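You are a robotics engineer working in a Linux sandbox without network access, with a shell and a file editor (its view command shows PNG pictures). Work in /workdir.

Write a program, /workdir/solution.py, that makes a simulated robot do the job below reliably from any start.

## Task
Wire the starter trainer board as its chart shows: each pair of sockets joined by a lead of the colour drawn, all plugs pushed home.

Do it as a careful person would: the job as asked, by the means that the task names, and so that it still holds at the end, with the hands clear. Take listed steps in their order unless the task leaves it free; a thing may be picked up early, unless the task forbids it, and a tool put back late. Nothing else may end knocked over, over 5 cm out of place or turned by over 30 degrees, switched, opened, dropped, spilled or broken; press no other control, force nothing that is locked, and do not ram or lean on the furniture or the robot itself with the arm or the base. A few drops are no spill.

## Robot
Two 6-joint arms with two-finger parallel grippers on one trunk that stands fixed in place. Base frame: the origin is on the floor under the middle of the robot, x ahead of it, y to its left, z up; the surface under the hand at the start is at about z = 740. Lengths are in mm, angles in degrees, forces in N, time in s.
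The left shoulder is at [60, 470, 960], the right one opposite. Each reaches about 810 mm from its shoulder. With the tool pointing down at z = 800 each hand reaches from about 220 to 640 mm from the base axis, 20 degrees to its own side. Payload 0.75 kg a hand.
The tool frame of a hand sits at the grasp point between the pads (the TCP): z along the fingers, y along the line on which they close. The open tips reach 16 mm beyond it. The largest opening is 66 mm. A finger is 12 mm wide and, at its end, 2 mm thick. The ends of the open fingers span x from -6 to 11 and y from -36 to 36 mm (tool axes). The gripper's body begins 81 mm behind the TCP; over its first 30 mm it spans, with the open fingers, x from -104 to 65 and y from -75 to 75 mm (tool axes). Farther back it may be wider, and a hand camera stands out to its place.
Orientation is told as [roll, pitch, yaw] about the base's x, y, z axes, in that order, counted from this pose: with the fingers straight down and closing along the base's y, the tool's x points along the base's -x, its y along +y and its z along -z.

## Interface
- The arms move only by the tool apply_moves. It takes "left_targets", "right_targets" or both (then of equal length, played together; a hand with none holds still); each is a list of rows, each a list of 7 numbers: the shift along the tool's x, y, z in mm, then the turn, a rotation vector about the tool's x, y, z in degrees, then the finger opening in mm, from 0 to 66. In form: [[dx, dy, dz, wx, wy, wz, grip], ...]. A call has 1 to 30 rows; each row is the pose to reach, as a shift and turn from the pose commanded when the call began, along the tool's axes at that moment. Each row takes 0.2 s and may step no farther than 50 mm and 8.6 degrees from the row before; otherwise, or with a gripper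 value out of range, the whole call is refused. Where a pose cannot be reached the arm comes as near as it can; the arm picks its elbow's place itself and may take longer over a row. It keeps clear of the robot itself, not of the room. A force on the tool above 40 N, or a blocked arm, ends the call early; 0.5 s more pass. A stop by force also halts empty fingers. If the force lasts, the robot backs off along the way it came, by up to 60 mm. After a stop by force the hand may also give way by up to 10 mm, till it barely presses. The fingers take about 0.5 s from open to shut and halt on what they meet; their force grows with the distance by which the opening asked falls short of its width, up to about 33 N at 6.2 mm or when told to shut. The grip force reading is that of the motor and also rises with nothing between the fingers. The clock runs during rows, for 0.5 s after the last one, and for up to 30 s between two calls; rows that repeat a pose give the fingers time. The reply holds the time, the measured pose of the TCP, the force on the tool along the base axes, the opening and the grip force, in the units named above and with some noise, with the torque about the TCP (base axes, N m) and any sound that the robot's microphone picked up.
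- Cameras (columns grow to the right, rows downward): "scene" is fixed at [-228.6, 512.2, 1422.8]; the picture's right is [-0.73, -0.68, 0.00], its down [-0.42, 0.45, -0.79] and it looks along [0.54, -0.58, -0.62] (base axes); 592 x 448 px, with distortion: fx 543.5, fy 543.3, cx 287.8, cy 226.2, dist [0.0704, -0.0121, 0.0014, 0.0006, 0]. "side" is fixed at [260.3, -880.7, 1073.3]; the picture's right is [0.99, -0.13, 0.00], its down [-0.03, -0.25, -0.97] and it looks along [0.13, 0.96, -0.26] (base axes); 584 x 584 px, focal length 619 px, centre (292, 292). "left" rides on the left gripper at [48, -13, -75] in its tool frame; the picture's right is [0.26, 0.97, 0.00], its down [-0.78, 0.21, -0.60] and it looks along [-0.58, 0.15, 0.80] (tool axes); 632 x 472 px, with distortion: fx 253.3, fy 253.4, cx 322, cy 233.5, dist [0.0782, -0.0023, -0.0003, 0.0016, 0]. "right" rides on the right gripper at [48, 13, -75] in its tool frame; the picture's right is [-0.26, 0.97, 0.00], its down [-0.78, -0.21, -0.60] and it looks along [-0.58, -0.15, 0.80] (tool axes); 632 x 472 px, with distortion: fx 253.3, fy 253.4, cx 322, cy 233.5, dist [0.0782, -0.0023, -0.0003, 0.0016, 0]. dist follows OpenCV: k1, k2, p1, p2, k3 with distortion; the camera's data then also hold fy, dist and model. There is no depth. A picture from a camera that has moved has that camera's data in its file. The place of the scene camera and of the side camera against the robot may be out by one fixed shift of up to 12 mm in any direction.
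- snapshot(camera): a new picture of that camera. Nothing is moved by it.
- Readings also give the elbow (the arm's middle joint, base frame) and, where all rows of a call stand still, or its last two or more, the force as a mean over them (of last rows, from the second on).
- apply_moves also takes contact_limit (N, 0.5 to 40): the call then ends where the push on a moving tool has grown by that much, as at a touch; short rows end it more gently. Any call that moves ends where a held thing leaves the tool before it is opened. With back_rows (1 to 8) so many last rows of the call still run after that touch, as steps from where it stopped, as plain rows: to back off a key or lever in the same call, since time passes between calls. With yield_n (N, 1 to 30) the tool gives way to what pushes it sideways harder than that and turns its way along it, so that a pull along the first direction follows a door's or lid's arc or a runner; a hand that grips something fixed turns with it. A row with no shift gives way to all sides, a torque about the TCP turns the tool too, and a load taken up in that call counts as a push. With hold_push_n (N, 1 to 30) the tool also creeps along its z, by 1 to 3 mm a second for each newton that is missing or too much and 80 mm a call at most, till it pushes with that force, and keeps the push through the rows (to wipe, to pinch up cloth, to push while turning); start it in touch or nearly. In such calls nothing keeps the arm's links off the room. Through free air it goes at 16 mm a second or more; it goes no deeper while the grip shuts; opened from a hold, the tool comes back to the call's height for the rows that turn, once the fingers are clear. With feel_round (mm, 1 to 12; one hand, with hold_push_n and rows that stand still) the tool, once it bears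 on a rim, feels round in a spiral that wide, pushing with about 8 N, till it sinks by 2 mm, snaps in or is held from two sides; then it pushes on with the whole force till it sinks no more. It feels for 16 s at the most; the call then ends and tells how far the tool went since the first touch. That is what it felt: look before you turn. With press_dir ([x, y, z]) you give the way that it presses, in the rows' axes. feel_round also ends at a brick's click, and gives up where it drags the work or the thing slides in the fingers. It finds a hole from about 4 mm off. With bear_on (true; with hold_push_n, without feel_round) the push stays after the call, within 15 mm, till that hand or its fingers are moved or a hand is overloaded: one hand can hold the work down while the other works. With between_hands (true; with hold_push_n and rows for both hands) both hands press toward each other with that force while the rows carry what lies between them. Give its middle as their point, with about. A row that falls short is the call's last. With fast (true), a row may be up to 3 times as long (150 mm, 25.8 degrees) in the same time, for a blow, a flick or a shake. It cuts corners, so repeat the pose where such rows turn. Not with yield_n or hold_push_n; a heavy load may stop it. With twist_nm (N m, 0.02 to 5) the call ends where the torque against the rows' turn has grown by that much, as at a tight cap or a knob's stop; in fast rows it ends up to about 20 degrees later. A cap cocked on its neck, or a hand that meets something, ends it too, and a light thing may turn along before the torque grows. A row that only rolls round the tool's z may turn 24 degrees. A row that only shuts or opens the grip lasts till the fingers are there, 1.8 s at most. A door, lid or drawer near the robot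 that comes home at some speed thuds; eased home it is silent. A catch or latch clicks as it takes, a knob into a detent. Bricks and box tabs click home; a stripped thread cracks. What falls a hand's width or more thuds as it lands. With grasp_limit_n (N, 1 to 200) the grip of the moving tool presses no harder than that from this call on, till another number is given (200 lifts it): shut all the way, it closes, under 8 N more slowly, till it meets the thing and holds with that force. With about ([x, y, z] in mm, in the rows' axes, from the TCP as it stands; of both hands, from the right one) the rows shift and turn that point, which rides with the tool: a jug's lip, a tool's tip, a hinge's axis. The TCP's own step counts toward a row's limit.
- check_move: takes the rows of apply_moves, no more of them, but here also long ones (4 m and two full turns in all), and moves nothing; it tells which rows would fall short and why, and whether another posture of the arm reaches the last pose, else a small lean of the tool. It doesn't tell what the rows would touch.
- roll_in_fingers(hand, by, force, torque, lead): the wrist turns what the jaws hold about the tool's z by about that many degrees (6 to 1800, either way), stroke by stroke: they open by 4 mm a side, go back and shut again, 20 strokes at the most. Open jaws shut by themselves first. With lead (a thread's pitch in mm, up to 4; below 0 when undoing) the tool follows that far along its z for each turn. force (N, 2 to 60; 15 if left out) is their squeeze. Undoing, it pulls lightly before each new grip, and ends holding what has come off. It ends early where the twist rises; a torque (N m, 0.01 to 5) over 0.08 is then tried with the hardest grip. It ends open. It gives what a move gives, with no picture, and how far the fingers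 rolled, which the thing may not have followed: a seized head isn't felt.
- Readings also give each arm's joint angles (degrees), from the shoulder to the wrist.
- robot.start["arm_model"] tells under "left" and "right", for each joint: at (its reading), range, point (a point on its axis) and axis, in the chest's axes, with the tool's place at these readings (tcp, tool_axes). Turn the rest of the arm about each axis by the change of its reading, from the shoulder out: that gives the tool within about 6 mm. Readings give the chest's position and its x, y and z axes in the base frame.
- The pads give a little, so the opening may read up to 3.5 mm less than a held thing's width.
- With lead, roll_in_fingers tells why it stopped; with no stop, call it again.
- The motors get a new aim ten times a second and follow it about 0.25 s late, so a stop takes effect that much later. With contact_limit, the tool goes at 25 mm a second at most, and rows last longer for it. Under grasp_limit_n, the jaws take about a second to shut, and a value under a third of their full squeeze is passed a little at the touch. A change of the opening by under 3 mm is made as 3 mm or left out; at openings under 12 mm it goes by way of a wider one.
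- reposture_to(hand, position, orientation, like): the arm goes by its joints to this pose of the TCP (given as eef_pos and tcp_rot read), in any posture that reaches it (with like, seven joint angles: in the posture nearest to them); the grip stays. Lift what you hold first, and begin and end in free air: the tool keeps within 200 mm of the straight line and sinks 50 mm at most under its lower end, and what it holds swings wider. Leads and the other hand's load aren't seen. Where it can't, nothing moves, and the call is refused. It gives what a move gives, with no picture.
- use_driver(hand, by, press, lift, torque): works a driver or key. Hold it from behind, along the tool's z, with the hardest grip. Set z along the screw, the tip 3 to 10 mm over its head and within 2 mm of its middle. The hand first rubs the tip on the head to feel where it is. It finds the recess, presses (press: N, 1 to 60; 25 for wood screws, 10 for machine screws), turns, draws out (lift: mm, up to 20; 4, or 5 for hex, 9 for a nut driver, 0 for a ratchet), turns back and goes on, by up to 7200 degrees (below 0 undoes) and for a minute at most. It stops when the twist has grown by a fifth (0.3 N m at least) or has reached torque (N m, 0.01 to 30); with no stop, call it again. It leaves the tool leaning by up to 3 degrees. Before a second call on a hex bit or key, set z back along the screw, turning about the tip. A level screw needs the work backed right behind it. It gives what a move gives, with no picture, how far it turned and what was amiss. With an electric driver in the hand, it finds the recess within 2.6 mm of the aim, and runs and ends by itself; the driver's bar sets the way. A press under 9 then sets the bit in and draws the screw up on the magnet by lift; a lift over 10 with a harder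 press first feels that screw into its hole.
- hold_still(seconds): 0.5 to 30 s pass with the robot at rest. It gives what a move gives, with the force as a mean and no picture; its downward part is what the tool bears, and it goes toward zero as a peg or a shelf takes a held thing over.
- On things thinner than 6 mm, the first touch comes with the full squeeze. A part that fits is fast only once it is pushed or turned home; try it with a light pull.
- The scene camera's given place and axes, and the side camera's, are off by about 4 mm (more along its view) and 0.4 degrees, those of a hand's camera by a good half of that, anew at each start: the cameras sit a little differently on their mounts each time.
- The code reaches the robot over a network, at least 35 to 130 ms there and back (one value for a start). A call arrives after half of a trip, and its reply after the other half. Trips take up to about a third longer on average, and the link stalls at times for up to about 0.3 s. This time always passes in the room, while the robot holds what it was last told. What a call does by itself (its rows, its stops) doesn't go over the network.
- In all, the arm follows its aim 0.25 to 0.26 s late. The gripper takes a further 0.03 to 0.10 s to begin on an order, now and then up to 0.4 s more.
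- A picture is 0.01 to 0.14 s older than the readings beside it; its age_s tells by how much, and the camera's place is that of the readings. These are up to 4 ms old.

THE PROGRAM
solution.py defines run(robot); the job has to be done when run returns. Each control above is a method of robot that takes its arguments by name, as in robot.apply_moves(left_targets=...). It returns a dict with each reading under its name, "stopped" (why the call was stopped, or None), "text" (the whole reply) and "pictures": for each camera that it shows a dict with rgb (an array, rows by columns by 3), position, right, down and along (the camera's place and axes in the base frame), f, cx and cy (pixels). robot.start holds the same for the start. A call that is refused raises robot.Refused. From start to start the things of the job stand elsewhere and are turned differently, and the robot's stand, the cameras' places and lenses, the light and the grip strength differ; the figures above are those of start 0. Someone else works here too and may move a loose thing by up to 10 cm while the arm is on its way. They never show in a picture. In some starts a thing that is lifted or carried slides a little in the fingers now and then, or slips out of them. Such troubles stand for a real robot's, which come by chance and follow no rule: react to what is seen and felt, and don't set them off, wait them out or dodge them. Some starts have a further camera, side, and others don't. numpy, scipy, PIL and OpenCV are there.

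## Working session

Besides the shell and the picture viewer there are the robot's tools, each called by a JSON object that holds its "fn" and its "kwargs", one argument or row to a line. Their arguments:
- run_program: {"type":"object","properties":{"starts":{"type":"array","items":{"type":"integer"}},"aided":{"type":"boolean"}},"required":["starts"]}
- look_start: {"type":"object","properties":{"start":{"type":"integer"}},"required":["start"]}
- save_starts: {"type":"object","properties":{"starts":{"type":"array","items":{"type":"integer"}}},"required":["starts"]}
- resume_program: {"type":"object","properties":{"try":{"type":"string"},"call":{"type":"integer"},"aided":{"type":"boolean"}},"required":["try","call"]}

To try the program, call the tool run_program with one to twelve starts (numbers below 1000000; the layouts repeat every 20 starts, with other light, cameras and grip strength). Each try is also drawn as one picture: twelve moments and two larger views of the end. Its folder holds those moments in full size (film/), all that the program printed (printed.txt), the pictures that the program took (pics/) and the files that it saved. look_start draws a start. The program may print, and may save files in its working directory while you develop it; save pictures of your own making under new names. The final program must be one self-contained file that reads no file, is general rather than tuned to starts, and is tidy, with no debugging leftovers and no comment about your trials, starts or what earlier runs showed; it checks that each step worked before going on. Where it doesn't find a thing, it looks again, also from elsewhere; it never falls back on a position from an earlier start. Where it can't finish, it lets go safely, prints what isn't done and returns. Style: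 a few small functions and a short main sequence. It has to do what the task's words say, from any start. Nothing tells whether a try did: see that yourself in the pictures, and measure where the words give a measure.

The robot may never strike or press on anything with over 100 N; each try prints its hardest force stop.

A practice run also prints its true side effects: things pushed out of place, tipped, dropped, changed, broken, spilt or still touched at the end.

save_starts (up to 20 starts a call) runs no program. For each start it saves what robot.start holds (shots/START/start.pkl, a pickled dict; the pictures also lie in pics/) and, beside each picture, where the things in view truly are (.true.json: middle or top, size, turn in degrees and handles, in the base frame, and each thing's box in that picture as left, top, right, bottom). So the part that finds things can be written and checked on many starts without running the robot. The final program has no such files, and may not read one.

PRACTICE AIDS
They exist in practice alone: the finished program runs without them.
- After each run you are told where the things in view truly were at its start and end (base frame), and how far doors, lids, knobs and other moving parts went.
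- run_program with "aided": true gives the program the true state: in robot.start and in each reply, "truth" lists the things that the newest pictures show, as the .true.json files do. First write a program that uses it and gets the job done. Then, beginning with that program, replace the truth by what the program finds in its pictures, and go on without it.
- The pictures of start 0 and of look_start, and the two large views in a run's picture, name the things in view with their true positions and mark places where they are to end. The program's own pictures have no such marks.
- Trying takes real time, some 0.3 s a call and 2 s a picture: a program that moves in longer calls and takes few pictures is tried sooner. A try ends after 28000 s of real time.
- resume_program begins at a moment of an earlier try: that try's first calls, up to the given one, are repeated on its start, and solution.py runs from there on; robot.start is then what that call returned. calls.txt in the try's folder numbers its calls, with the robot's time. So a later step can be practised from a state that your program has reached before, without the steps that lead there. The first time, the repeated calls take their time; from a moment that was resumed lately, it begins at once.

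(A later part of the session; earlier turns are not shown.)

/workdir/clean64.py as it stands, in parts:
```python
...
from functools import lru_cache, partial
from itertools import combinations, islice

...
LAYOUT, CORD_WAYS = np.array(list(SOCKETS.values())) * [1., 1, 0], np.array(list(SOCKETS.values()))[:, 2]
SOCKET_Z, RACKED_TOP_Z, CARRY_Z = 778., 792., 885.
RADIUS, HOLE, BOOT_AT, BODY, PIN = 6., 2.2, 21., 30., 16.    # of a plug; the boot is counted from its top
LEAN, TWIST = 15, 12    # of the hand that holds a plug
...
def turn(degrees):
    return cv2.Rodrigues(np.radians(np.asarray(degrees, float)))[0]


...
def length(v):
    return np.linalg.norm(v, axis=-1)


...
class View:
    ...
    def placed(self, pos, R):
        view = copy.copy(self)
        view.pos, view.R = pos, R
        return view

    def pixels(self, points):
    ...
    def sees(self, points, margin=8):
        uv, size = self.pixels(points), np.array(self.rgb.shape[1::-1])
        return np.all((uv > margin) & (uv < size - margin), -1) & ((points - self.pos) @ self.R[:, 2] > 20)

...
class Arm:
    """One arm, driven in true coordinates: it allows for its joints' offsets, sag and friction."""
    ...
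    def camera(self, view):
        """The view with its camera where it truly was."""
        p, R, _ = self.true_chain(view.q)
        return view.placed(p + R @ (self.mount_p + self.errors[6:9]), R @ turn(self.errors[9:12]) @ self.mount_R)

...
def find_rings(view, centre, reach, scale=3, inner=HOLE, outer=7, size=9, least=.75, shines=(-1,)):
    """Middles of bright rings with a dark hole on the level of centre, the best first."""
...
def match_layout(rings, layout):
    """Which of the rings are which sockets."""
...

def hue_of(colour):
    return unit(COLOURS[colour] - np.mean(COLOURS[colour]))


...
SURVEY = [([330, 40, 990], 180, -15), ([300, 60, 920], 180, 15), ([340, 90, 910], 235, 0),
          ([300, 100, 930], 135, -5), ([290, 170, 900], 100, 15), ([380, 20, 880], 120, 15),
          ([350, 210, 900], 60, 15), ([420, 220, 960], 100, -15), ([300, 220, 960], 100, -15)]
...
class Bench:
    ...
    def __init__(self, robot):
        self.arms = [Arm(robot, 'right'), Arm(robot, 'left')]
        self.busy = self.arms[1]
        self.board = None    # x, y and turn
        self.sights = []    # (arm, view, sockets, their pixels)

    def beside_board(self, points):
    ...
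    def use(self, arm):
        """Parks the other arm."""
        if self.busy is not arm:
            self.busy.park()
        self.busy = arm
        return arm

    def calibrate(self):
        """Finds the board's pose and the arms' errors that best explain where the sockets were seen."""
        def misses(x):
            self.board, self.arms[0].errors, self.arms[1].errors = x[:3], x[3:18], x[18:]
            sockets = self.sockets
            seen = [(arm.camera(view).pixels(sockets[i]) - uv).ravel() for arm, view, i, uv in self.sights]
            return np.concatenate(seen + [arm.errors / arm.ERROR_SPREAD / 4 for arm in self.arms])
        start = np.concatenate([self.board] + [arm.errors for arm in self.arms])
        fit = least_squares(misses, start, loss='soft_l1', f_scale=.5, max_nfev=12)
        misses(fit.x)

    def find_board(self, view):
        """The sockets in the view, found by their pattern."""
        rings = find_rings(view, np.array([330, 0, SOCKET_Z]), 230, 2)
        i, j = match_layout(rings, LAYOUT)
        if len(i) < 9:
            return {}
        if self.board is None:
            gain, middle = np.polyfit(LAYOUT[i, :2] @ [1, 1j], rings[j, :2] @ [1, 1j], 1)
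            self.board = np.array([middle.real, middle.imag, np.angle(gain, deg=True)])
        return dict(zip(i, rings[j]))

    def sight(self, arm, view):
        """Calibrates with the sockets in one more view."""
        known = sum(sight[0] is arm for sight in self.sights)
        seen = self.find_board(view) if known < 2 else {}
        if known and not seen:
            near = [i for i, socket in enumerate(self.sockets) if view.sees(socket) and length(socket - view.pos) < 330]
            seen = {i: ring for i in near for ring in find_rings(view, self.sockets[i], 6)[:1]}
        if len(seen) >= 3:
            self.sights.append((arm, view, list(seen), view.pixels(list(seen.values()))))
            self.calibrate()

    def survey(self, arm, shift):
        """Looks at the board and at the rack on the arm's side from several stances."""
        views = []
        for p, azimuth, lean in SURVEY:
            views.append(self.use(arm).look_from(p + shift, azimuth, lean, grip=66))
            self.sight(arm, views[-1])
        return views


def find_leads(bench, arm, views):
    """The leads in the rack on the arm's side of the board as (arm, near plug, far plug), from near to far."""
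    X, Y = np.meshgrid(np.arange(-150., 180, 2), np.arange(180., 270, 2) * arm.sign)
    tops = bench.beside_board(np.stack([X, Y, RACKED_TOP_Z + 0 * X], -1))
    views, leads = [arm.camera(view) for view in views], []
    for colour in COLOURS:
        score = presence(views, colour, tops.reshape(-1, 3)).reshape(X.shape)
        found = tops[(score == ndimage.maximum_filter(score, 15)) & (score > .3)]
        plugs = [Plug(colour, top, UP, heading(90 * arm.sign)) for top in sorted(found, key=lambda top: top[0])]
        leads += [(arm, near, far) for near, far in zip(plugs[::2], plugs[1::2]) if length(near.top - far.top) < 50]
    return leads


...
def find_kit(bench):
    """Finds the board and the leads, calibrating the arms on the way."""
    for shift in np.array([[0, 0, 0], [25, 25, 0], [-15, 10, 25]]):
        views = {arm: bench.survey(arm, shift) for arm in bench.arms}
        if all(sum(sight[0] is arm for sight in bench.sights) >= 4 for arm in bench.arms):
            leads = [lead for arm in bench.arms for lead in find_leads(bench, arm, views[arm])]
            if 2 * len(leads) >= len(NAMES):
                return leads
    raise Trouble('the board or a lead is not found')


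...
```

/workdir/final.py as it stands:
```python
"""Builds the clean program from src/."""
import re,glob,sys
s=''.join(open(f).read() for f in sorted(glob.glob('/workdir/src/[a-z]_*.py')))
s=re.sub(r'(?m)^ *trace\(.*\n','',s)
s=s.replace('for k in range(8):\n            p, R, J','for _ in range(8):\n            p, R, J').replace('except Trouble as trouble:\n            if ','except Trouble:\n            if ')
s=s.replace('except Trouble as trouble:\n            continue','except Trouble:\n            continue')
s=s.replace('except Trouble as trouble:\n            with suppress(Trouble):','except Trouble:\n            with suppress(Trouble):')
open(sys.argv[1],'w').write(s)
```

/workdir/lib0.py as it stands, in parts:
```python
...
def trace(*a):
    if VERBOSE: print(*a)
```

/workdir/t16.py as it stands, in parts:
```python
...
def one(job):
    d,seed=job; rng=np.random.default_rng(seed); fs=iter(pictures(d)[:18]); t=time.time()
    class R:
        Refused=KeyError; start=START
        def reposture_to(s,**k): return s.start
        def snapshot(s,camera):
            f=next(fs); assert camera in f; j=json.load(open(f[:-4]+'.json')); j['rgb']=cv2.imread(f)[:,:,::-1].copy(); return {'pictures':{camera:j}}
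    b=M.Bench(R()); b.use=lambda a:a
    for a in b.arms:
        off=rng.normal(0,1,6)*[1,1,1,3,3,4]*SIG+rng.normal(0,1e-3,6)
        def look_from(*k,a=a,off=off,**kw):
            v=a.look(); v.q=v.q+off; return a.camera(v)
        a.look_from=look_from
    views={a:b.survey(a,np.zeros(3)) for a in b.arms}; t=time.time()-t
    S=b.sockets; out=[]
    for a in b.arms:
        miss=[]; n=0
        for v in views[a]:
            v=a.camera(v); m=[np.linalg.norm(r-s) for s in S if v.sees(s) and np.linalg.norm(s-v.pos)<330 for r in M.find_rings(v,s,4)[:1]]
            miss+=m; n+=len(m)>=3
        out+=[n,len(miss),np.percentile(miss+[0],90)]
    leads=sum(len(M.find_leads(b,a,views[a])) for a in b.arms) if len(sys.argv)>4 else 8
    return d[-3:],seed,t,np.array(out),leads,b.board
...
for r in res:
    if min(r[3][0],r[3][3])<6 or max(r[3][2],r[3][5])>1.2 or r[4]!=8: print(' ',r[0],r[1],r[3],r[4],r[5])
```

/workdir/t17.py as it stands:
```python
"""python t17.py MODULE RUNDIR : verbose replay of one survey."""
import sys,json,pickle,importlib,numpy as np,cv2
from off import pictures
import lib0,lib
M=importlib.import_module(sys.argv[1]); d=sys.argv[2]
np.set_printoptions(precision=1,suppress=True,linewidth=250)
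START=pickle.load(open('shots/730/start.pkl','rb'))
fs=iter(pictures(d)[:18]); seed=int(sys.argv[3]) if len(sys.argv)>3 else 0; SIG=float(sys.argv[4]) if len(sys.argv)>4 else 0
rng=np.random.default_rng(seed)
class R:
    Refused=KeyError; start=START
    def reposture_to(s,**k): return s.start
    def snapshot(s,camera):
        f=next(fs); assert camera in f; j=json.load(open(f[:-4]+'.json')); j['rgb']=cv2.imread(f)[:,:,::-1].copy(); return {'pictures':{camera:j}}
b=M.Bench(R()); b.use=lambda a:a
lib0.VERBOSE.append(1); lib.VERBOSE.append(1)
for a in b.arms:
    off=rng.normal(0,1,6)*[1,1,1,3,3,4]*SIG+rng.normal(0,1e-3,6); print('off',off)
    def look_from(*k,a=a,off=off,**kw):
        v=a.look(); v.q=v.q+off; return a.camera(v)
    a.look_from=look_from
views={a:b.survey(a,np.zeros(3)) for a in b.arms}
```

```bash
cd /workdir && export OMP_NUM_THREADS=1; python t17.py cal1 runs/065_start730 2 1 | cut -c1-220 | head -30; python t17.py cal1 runs/063_start723 723 1 | cut -c1-220;  python t17.py cal1 runs/063_start728 728 2 | cut -c1-220
```

```text
off [ 0.2 -0.5 -0.4 -7.3  5.4  4.6]
off [-0.3 -0.8  0.5 -0.3  1.6 -2.4]
match 9 7
sight 0
match 6 5
sight 0
match 4 3
sight 0
match 14 7
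sight 0
match 6 5
sight 0
match 8 6
sight 0
match 3 3
sight 0
match 2 0
sight 0
match 10 7
sight 0
match 13 13
sight 13
cal 5 [321.3   3.2  -0.8] [ 0.  0. -0.  0. -0.  0. -0.  0. -0.  0. -0.  0. -0. -0.  0.] [-0.   0.2  0.   1.8 -1.1 -1.  -0.   0.   0.1  0.   0.   0.   0.  -0.  -0.5] [0.  0.1]
match 12 12
sight 12
cal 8 [321.7   2.5  -0.2] [ 0.  0.  0.  0. -0.  0.  0.  0. -0.  0. -0. -0.  0. -0. -0.] [-0.   0.3 -0.3  1.7 -1.2 -0.4  2.5 -0.1 -1.2 -0.  -0.  -0.   0.  -0.  -2.6] [0.  0.2]
sight 7
cal 8 [321.2  -1.3  -0.3] [ 0. -0.  0. -0.  0. -0.  0.  0.  0.  0. -0.  0.  0. -0. -0.] [-0.   0.4 -0.4  1.7 -1.4 -0.4  3.1 -2.9 -0.6 -0.1  0.1  0.   0.  -0.  -1.9] [0.  0.1]
sight 12
cal 4 [321.1  -1.7  -0. ] [-0. -0. -0.  0. -0. -0. -0.  0. -0.  0. -0.  0. -0. -0. -0.] [-0.   0.6 -0.5  1.9 -1.4 -0.2  2.7 -2.7 -0.9 -0.1  0.1  0.   0.   0.  -0.4] [0.  0.2]
off [ -0.2  -1.3  -0.7  -2.   -1.  -11. ]
off [-0.4  0.8  0.5 -0.1 -3.6 -1.8]
match 16 11
sight 11
cal 8 [308.1 -14.2  12.3] [-0.   0.9  0.7  0.7  5.   1.4 -0.   0.   0.1  0.   0.   0.  -0.  -0.  -0.5] [0. 0. 0. 0. 0. 0. 0. 0. 0. 0. 0. 0. 0. 0. 0.] [0.  0.1]
match 11 8
sight 0
match 6 6
sight 0
match 12 11
sight 11
cal 9 [317.6   0.3   0.7] [-0.   0.7  0.9  2.9  2.4 13.1 -0.8 -0.5  0.3 -0.  -0.2  0.1  0.   0.  -1.2] [0. 0. 0. 0. 0. 0. 0. 0. 0. 0. 0. 0. 0. 0. 0.] [0.  0.2]
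sight 10
cal 4 [317.7   0.   -0.2] [-0.   0.7  1.1  3.   2.4 13.9 -1.  -0.5  0.4 -0.3 -0.3  0.1  0.  -0.  -0.7] [0. 0. 0. 0. 0. 0. 0. 0. 0. 0. 0. 0. 0. 0. 0.] [0.1 0.2]
sight 5
cal 4 [317.   -0.3  -0. ] [-0.   0.6  1.   3.1  2.5 13.8 -0.3  0.2  0.7 -0.1 -0.4  0.1  0.   0.  -0.9] [0. 0. 0. 0. 0. 0. 0. 0. 0. 0. 0. 0. 0. 0. 0.] [0.1 0.2]
sight 7
cal 5 [317.1   2.4  -0. ] [-0.   0.8 -0.   2.9  3.2 14.   0.1  2.1  2.3 -0.3 -0.2  0.   0.   0.  -3. ] [0. 0. 0. 0. 0. 0. 0. 0. 0. 0. 0. 0. 0. 0. 0.] [0.1 0.3]
sight 3
cal 3 [317.6   2.3  -0.1] [-0.   0.8  0.   2.9  3.1 14.   0.1  1.8  2.5 -0.3 -0.2  0.   0.   0.  -2.7] [0. 0. 0. 0. 0. 0. 0. 0. 0. 0. 0. 0. 0. 0. 0.] [0.1 0.3]
sight 4
cal 3 [318.1   2.1  -0. ] [-0.   0.8  0.1  2.8  3.1 14.  -0.1  1.5  1.8 -0.3 -0.2  0.   0.   0.  -3.2] [0. 0. 0. 0. 0. 0. 0. 0. 0. 0. 0. 0. 0. 0. 0.] [0.1 0.3]
match 14 12
sight 12
cal 11 [316.6   3.9   0.2] [ 0.3  0.8  0.1  2.8  3.1 14.  -0.1  1.5  1.8 -0.3 -0.2  0.   0.7  0.6 -3.2] [ 0.6 -0.8 -0.2 -2.2  5.4 -2.8  0.2 -0.1 -0.6 -0.  -0.   0.  -0.7 -0.6  2.3] [0.1 0.3]
match 11 11
sight 11
cal 10 [318.2   2.6   0.1] [ 0.1  0.8  0.1  2.8  3.1 14.  -0.1  1.5  1.8 -0.3 -0.2  0.   1.3 -0.2 -3.2] [ 0.8 -0.5 -0.8 -2.6  5.2 -2.8  0.9  0.1 -1.6 -0.1  0.1  0.  -1.3  0.2  1.9] [0.1 0.3]
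sight 7
cal 5 [317.9   3.2   0.2] [ 0.2  0.8  0.1  2.8  3.1 14.  -0.1  1.5  1.8 -0.3 -0.2  0.   1.5  0.2 -3.2] [ 0.9 -0.7 -0.6 -2.6  5.6 -2.6 -0.9  0.2 -3.3  0.1  0.   0.  -1.5 -0.2 -1.1] [0.1 0.3]
sight 11
cal 3 [317.3   3.3   0.2] [ 0.3  0.8  0.1  2.8  3.1 14.  -0.1  1.5  1.8 -0.3 -0.2  0.   1.5  0.  -3.2] [ 1.  -0.7 -0.6 -2.6  5.6 -2.5 -1.   0.5 -3.4  0.2  0.1  0.  -1.5 -0.  -0.9] [0.1 0.3]
sight 10
cal 3 [316.8   3.7   0.3] [ 0.3  0.8  0.1  2.8  3.1 14.  -0.1  1.5  1.8 -0.3 -0.2  0.   1.5  0.1 -3.2] [ 1.  -0.8 -0.5 -2.6  5.7 -2.3 -1.   0.5 -3.5  0.2  0.   0.  -1.5 -0.1 -1.5] [0.1 0.3]
sight 5
cal 3 [316.8   3.7   0.3] [ 0.3  0.8  0.1  2.8  3.1 14.  -0.1  1.5  1.8 -0.3 -0.2  0.   1.5  0.1 -3.2] [ 1.  -1.1 -0.3 -2.6  5.6 -2.3 -1.5 -0.1 -3.3  0.   0.1  0.  -1.5 -0.1 -2.3] [0.1 0.3]
sight 7
cal 4 [317.    3.4   0.3] [ 0.3  0.8  0.1  2.8  3.1 14.  -0.1  1.5  1.8 -0.3 -0.2  0.   1.6 -0.1 -3.2] [ 1.  -1.1 -0.4 -2.6  5.5 -2.3 -1.7 -0.2 -3.2  0.   0.2  0.  -1.6  0.1 -2.9] [0.1 0.4]
sight 4
cal 4 [317.3   3.2   0.2] [ 0.3  0.8  0.1  2.8  3.1 14.  -0.1  1.5  1.8 -0.3 -0.2  0.   1.6 -0.1 -3.2] [ 1.  -1.1 -0.3 -2.6  5.5 -2.4 -1.9 -0.5 -3.  -0.1  0.2  0.  -1.6  0.1 -2.7] [0.1 0.4]
sight 5
cal 3 [317.3   3.2   0.2] [ 0.3  0.8  0.1  2.8  3.1 14.  -0.1  1.5  1.8 -0.3 -0.2  0.   1.6 -0.1 -3.2] [ 1.  -1.1 -0.3 -2.6  5.5 -2.4 -1.9 -0.5 -2.9 -0.1  0.2  0.  -1.6  0.1 -2.6] [0.1 0.4]
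off [  0.4   3.2   2.   15.2   8.5 -12.5]
off [ -0.2   2.   -2.1  -5.   10.6 -13.4]
match 9 6
sight 0
match 2 0
sight 0
match 6 4
sight 0
match 3 3
sight 0
match 4 4
sight 0
match 2 2
sight 0
match 4 3
sight 0
match 3 2
sight 0
match 15 10
sight 10
cal 8 [141.7  -7.7   3.8] [-0.  -1.4 -0.8  1.5  5.3  0.3  0.3  0.5 -1.  -0.  -0.  -0.  -0.   0.   4.5] [0. 0. 0. 0. 0. 0. 0. 0. 0. 0. 0. 0. 0. 0. 0.] [0.  0.1]
match 12 10
sight 10
cal 12 [298.4   5.4 -12.6] [-1.6 -2.4 -2.1 -3.3 -3.5 17.1  0.2 -0.2 -1.5  0.  -0.   0.1  4.6  0.1  5.6] [ 0.5 -0.6 -0.5  5.4 -6.5  3.   0.4 -0.1  0.3  0.1 -0.  -0.  -4.6 -0.1 -0.4] [0.1 0.3]
match 11 7
sight 5
cal 9 [299.3  -8.5  -3.8] [-1.7 -2.6 -2.1 -9.2 -5.   9.6  0.7 -0.6 -1.2  0.1 -0.   0.   6.2 -4.4  4.9] [  1.1  -1.1   0.8   7.2 -10.2  12.1  -0.4   0.5   0.1   0.2   0.1  -0.1  -6.2   4.4   2.7] [0.1 0.4]
sight 7
cal 6 [299.9  -8.6  -3. ] [-1.7 -2.6 -2.1 -9.8 -5.2  9.   0.6 -0.6 -1.2  0.1 -0.   0.   6.5 -4.2  4.8] [  1.3  -1.5   1.3   7.3 -10.4  13.   -3.    0.6  -0.4   0.1   0.1  -0.   -6.5   4.2   1.4] [0.1 0.4]
sight 10
cal 5 [299.6  -9.3  -1.8] [ -1.7  -2.6  -2.1 -10.5  -5.5   8.    0.7  -0.7  -1.1   0.1  -0.    0.    6.8  -4.3   4.7] [  1.5  -1.9   2.1   7.4 -11.3  14.3  -2.9   0.7   1.6  -0.1  -0.   -0.1  -6.8   4.3   4.1] [0.1 0.4]
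sight 10
cal 5 [298.7  -7.9  -1.5] [ -1.5  -2.5  -2.2 -10.5  -5.6   7.9   0.6  -0.7  -1.2   0.1  -0.    0.    6.9  -3.5   4.7] [  1.6  -2.5   2.6   7.3 -11.2  14.8  -2.9   0.6   1.1  -0.1  -0.1  -0.1  -6.9   3.6   1.5] [0.1 0.3]
sight 5
cal 5 [299.2  -8.2  -1.9] [ -1.6  -2.5  -2.2 -10.3  -5.5   8.2   0.6  -0.7  -1.2   0.1  -0.    0.    6.8  -3.8   4.8] [  1.5  -2.5   2.3   7.3 -11.   14.3  -3.1   1.2   0.6   0.    0.1  -0.1  -6.8   3.8  -0.4] [0.1 0.4]
sight 8
cal 3 [298.9  -8.1  -1.9] [ -1.6  -2.5  -2.2 -10.3  -5.5   8.2   0.6  -0.7  -1.2   0.1  -0.    0.    6.8  -3.8   4.8] [  1.5  -2.5   2.4   7.3 -11.   14.3  -2.9   1.    0.8  -0.   -0.   -0.1  -6.8   3.8  -0.2] [0.1 0.4]
sight 4
cal 3 [299.1  -8.2  -2. ] [ -1.6  -2.5  -2.2 -10.3  -5.5   8.2   0.6  -0.7  -1.2   0.1  -0.    0.    6.8  -3.8   4.8] [  1.5  -2.5   2.4   7.3 -11.1  14.3  -3.    0.8   0.9  -0.    0.   -0.1  -6.8   3.8  -0. ] [0.1 0.4]
sight 5
cal 3 [299.1  -8.2  -2. ] [ -1.6  -2.5  -2.2 -10.3  -5.5   8.2   0.6  -0.7  -1.2   0.1  -0.    0.    6.8  -3.8   4.8] [  1.5  -2.5   2.4   7.3 -11.1  14.3  -2.9   0.8   1.   -0.    0.   -0.1  -6.8   3.8  -0.1] [0.1 0.4]
```

```bash
cd /workdir && cp -r src old/src64 && python - <<'EOF'
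import re
p='src/d_job.py'; s=open(p).read()
a=s.index("    def calibrate(self):"); b=s.index("def find_leads(")
new='''    def calibrate(self):
        """Finds the board's pose and the arms' errors that best explain where the sockets were seen."""
        def misses(x):
            self.board, self.arms[0].errors, self.arms[1].errors = x[:3], x[3:18], x[18:]
            sockets = self.sockets
            seen = np.concatenate([(arm.camera(view).pixels(sockets[i]) - uv).ravel()
                                   for arm in self.arms for view, i, uv in self.sights[arm]])
            return np.r_[seen / (1 + seen ** 2) ** .25, x[3:] / spread[3:] / 4]
        spread = np.r_[5, 5, 1, Arm.ERROR_SPREAD, Arm.ERROR_SPREAD]
        start = np.concatenate([self.board] + [arm.errors for arm in self.arms])
        fit = least_squares(misses, start, x_scale=spread, ftol=1e-3, max_nfev=40)
        misses(fit.x)
        trace('cal', fit.nfev, self.board, self.arms[0].errors, self.arms[1].errors, np.percentile(np.abs(fit.fun), [50, 90]))

    def sight(self, arm, view):
        """Calibrates with the sockets in one more view; whether enough of them are seen in it."""
        seen = find_board(view) if len(self.sights[arm]) < 2 else {}
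        if self.sights[arm] and not seen:
            near = [(i, p) for i, p in enumerate(self.sockets) if view.sees(p) and length(p - view.pos) < 330]
            seen = {i: view.pixels(ring) for i, p in near for ring in find_rings(view, p, 6)[:1]}
        trace('sight', len(seen))
        if len(seen) < 3:
            return False
        self.sights[arm].append((view, list(seen), list(seen.values())))
        self.calibrate()
        return True

    def survey(self, arm, shift):
        """Looks at the board and at the rack on the arm's side from several stances."""
        views, unused, self.sights[arm] = [], [], []
        for p, azimuth, lean in SURVEY:
            views.append(self.use(arm).look_from(p + shift, azimuth, lean, grip=66))
            if self.sight(arm, views[-1]):
                unused = [view for view in unused if not self.sight(arm, arm.camera(view))]
            else:
                unused.append(views[-1])
        return views


'''
s=s[:a]+new+s[b:]
s=s.replace('''        self.board = None    # x, y and turn
        self.sights = []    # (arm, view, sockets, their pixels)
''','''        self.board = np.r_[AHEAD[:2], 0]    # x, y and turn, to be fitted
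        self.sights = {arm: [] for arm in self.arms}    # (view, sockets, their pixels)
''')
s=s.replace("if all(sum(sight[0] is arm for sight in bench.sights) >= 4 for arm in bench.arms):","if all(len(sights) >= 6 for sights in bench.sights.values()):")
open(p,'w').write(s)
p='src/c_vision.py'; s=open(p).read()
s=s.replace('''def hue_of(colour):''','''def find_board(view):
    """The pixels of the sockets, found by their pattern, though the camera may be tilted from where it is read."""
    found = []
    for tilt in product((0, -10, 10), (0, -10, 10), [0]):
        tilted = view.placed(view.pos, turn(tilt) @ view.R)
        rings = find_rings(tilted, AHEAD, 230, 2)
        i, j = match_layout(rings, LAYOUT)
        found.append(dict(zip(i, tilted.pixels(rings[j]))))
    trace('match', [len(f) for f in found])
    return max([{}] + [sockets for sockets in found if len(sockets) >= 9], key=len)


def hue_of(colour):''')
open(p,'w').write(s)
p='src/a_geom.py'; s=open(p).read()
s=s.replace("import combinations, islice","import combinations, islice, product")
s=s.replace("RADIUS, HOLE, BOOT_AT","AHEAD = np.array([330, 0, SOCKET_Z])    # the middle of the area that is searched for the board\nRADIUS, HOLE, BOOT_AT")
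open(p,'w').write(s)
EOF
./build.sh; cp clean64.py solution.py; export OMP_NUM_THREADS=1; python t17.py lib runs/065_start730 2 1 | cut -c1-220 | head -30; for s in 0 1 2; do echo SIG $s; python t16.py lib 063,065 $s; done
```

```text
off [ 0.2 -0.5 -0.4 -7.3  5.4  4.6]
off [-0.3 -0.8  0.5 -0.3  1.6 -2.4]
match [7, 6, 8, 5, 4, 6, 11, 9, 11]
sight 11
cal 13 [300.4  22.2   5.7] [-0.   0.1 -0.2 17.3 -6.4 -8.  -0.1 -0.   0.3 -0.1  0.1 -0.   0.  -0.  -1.3] [0. 0. 0. 0. 0. 0. 0. 0. 0. 0. 0. 0. 0. 0. 0.] [0.  0.1]
match [13, 5, 5, 7, 6, 5, 9, 3, 8]
sight 13
cal 5 [302.3  23.7   3.7] [-0.  -0.3  0.9 17.2 -7.7 -6.5 -1.7 -0.2  2.1 -0.4  0.3 -0.   0.   0.   3.6] [0. 0. 0. 0. 0. 0. 0. 0. 0. 0. 0. 0. 0. 0. 0.] [0.  0.3]
sight 8
cal 6 [301.3  23.2   3.5] [-0.  -0.4  1.1 17.2 -8.1 -6.3 -0.  -0.9  4.1 -0.   0.3 -0.   0.  -0.   5.5] [0. 0. 0. 0. 0. 0. 0. 0. 0. 0. 0. 0. 0. 0. 0.] [0.1 0.3]
sight 12
cal 4 [301.   22.6   3.2] [-0.  -0.2  0.7 17.4 -7.6 -6.1  0.  -1.3  2.7 -0.2  0.  -0.   0.   0.   3.8] [0. 0. 0. 0. 0. 0. 0. 0. 0. 0. 0. 0. 0. 0. 0.] [0.1 0.4]
sight 9
cal 4 [301.1  21.5   3.1] [-0.  -0.6  1.  17.4 -7.6 -6.   0.2 -1.   2.8 -0.2 -0.1 -0.   0.  -0.   2.3] [0. 0. 0. 0. 0. 0. 0. 0. 0. 0. 0. 0. 0. 0. 0.] [0.1 0.4]
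sight 10
cal 5 [300.9  22.3   3.4] [-0.  -0.   0.7 17.4 -7.5 -6.2  1.3 -1.3  2.8 -0.3 -0.3 -0.   0.  -0.   4.9] [0. 0. 0. 0. 0. 0. 0. 0. 0. 0. 0. 0. 0. 0. 0.] [0.1 0.5]
sight 5
cal 4 [301.1  23.1   3.3] [-0.  -0.   0.5 17.4 -7.5 -6.2  1.3 -1.3  2.9 -0.3 -0.3 -0.   0.  -0.   3.6] [0. 0. 0. 0. 0. 0. 0. 0. 0. 0. 0. 0. 0. 0. 0.] [0.2 0.5]
sight 2
sight 4
cal 3 [301.1  23.1   3.3] [-0.  -0.   0.5 17.4 -7.5 -6.2  1.3 -1.3  2.7 -0.3 -0.3 -0.   0.  -0.   3.5] [0. 0. 0. 0. 0. 0. 0. 0. 0. 0. 0. 0. 0. 0. 0.] [0.2 0.5]
sight 2
match [13, 13, 12, 11, 12, 10, 9, 7, 8]
sight 13
cal 10 [320.5   9.4   1.4] [-1.9 -0.   0.5 17.4 -7.5 -6.2  1.3 -1.3  2.7 -0.3 -0.3 -0.   3.5 -5.5  3.5] [-0.3 -0.   0.2  2.1 -1.4  1.   0.3  0.6  0.4  0.   0.  -0.  -3.5  5.5 -1.4] [0.1 0.5]
match [12, 5, 9, 8, 6, 6, 8, 5, 7]
sight 12
cal 6 [325.4   9.8   0.8] [-2.5 -0.   0.5 17.4 -7.5 -6.2  1.3 -1.3  2.7 -0.3 -0.3 -0.   3.5 -2.5  3.5] [-0.9  0.3 -0.2  1.7 -1.2 -0.2  2.5  0.2 -1.3  0.  -0.  -0.  -3.4  2.5 -2.6] [0.1 0.5]
sight 7
cal 6 [325.7   7.8   0.8] [-2.5 -0.   0.5 17.4 -7.5 -6.2  1.3 -1.3  2.7 -0.3 -0.3 -0.   3.4 -4.2  3.5] [-1.   0.3 -0.3  1.7 -1.3 -0.3  3.1 -2.9 -0.7 -0.1  0.1  0.  -3.3  4.2 -2.2] [0.1 0.5]
SIG 0
29 time 6.6 median [ 9.  68.   0.4  9.  72.   0.4] mean [ 8.8 68.7  0.5  8.8 71.2  0.4]
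SIG 1
29 time 6.8 median [ 9.  68.   0.4  9.  72.   0.4] mean [ 8.8 68.8  0.5  8.8 71.2  0.4]
SIG 2
29 time 7.3 median [ 9.  68.   0.4  9.  72.   0.4] mean [ 8.8 68.7  0.5  8.8 71.2  0.4]
```

```bash
cd /workdir && sed -i 's/out+=\[n,len(miss)/out+=[min(n,len(b.sights[a])) if isinstance(b.sights,dict) else n,len(miss)/; s/min(r\[3\]\[0\],r\[3\]\[3\])<6/min(r[3][0],r[3][3])<8/' t16.py && export OMP_NUM_THREADS=1; for r in 036 039 048 049 059; do ls runs/${r}_*/pics 2>/dev/null | wc -l; done; timeout 560 python t16.py lib 036,048,049,059,063,065 0 x
```

```text
0
0
0
2359
2363
49 time 7.1 median [ 9.  68.   0.4  9.  71.   0.4] mean [ 8.9 68.6  0.5  8.9 71.1  0.4]
```

```bash
cd /workdir && python final.py solution.py && cp solution.py clean66.py && awk 'length>120' solution.py; python -c "import solution"; grep -n "trace(" solution.py; python -m pyflakes solution.py 2>/dev/null; wc -l solution.py; df -h . | tail -1
```

```text
950 solution.py
/dev/vda        252G  4.7G   77G   6% /
```

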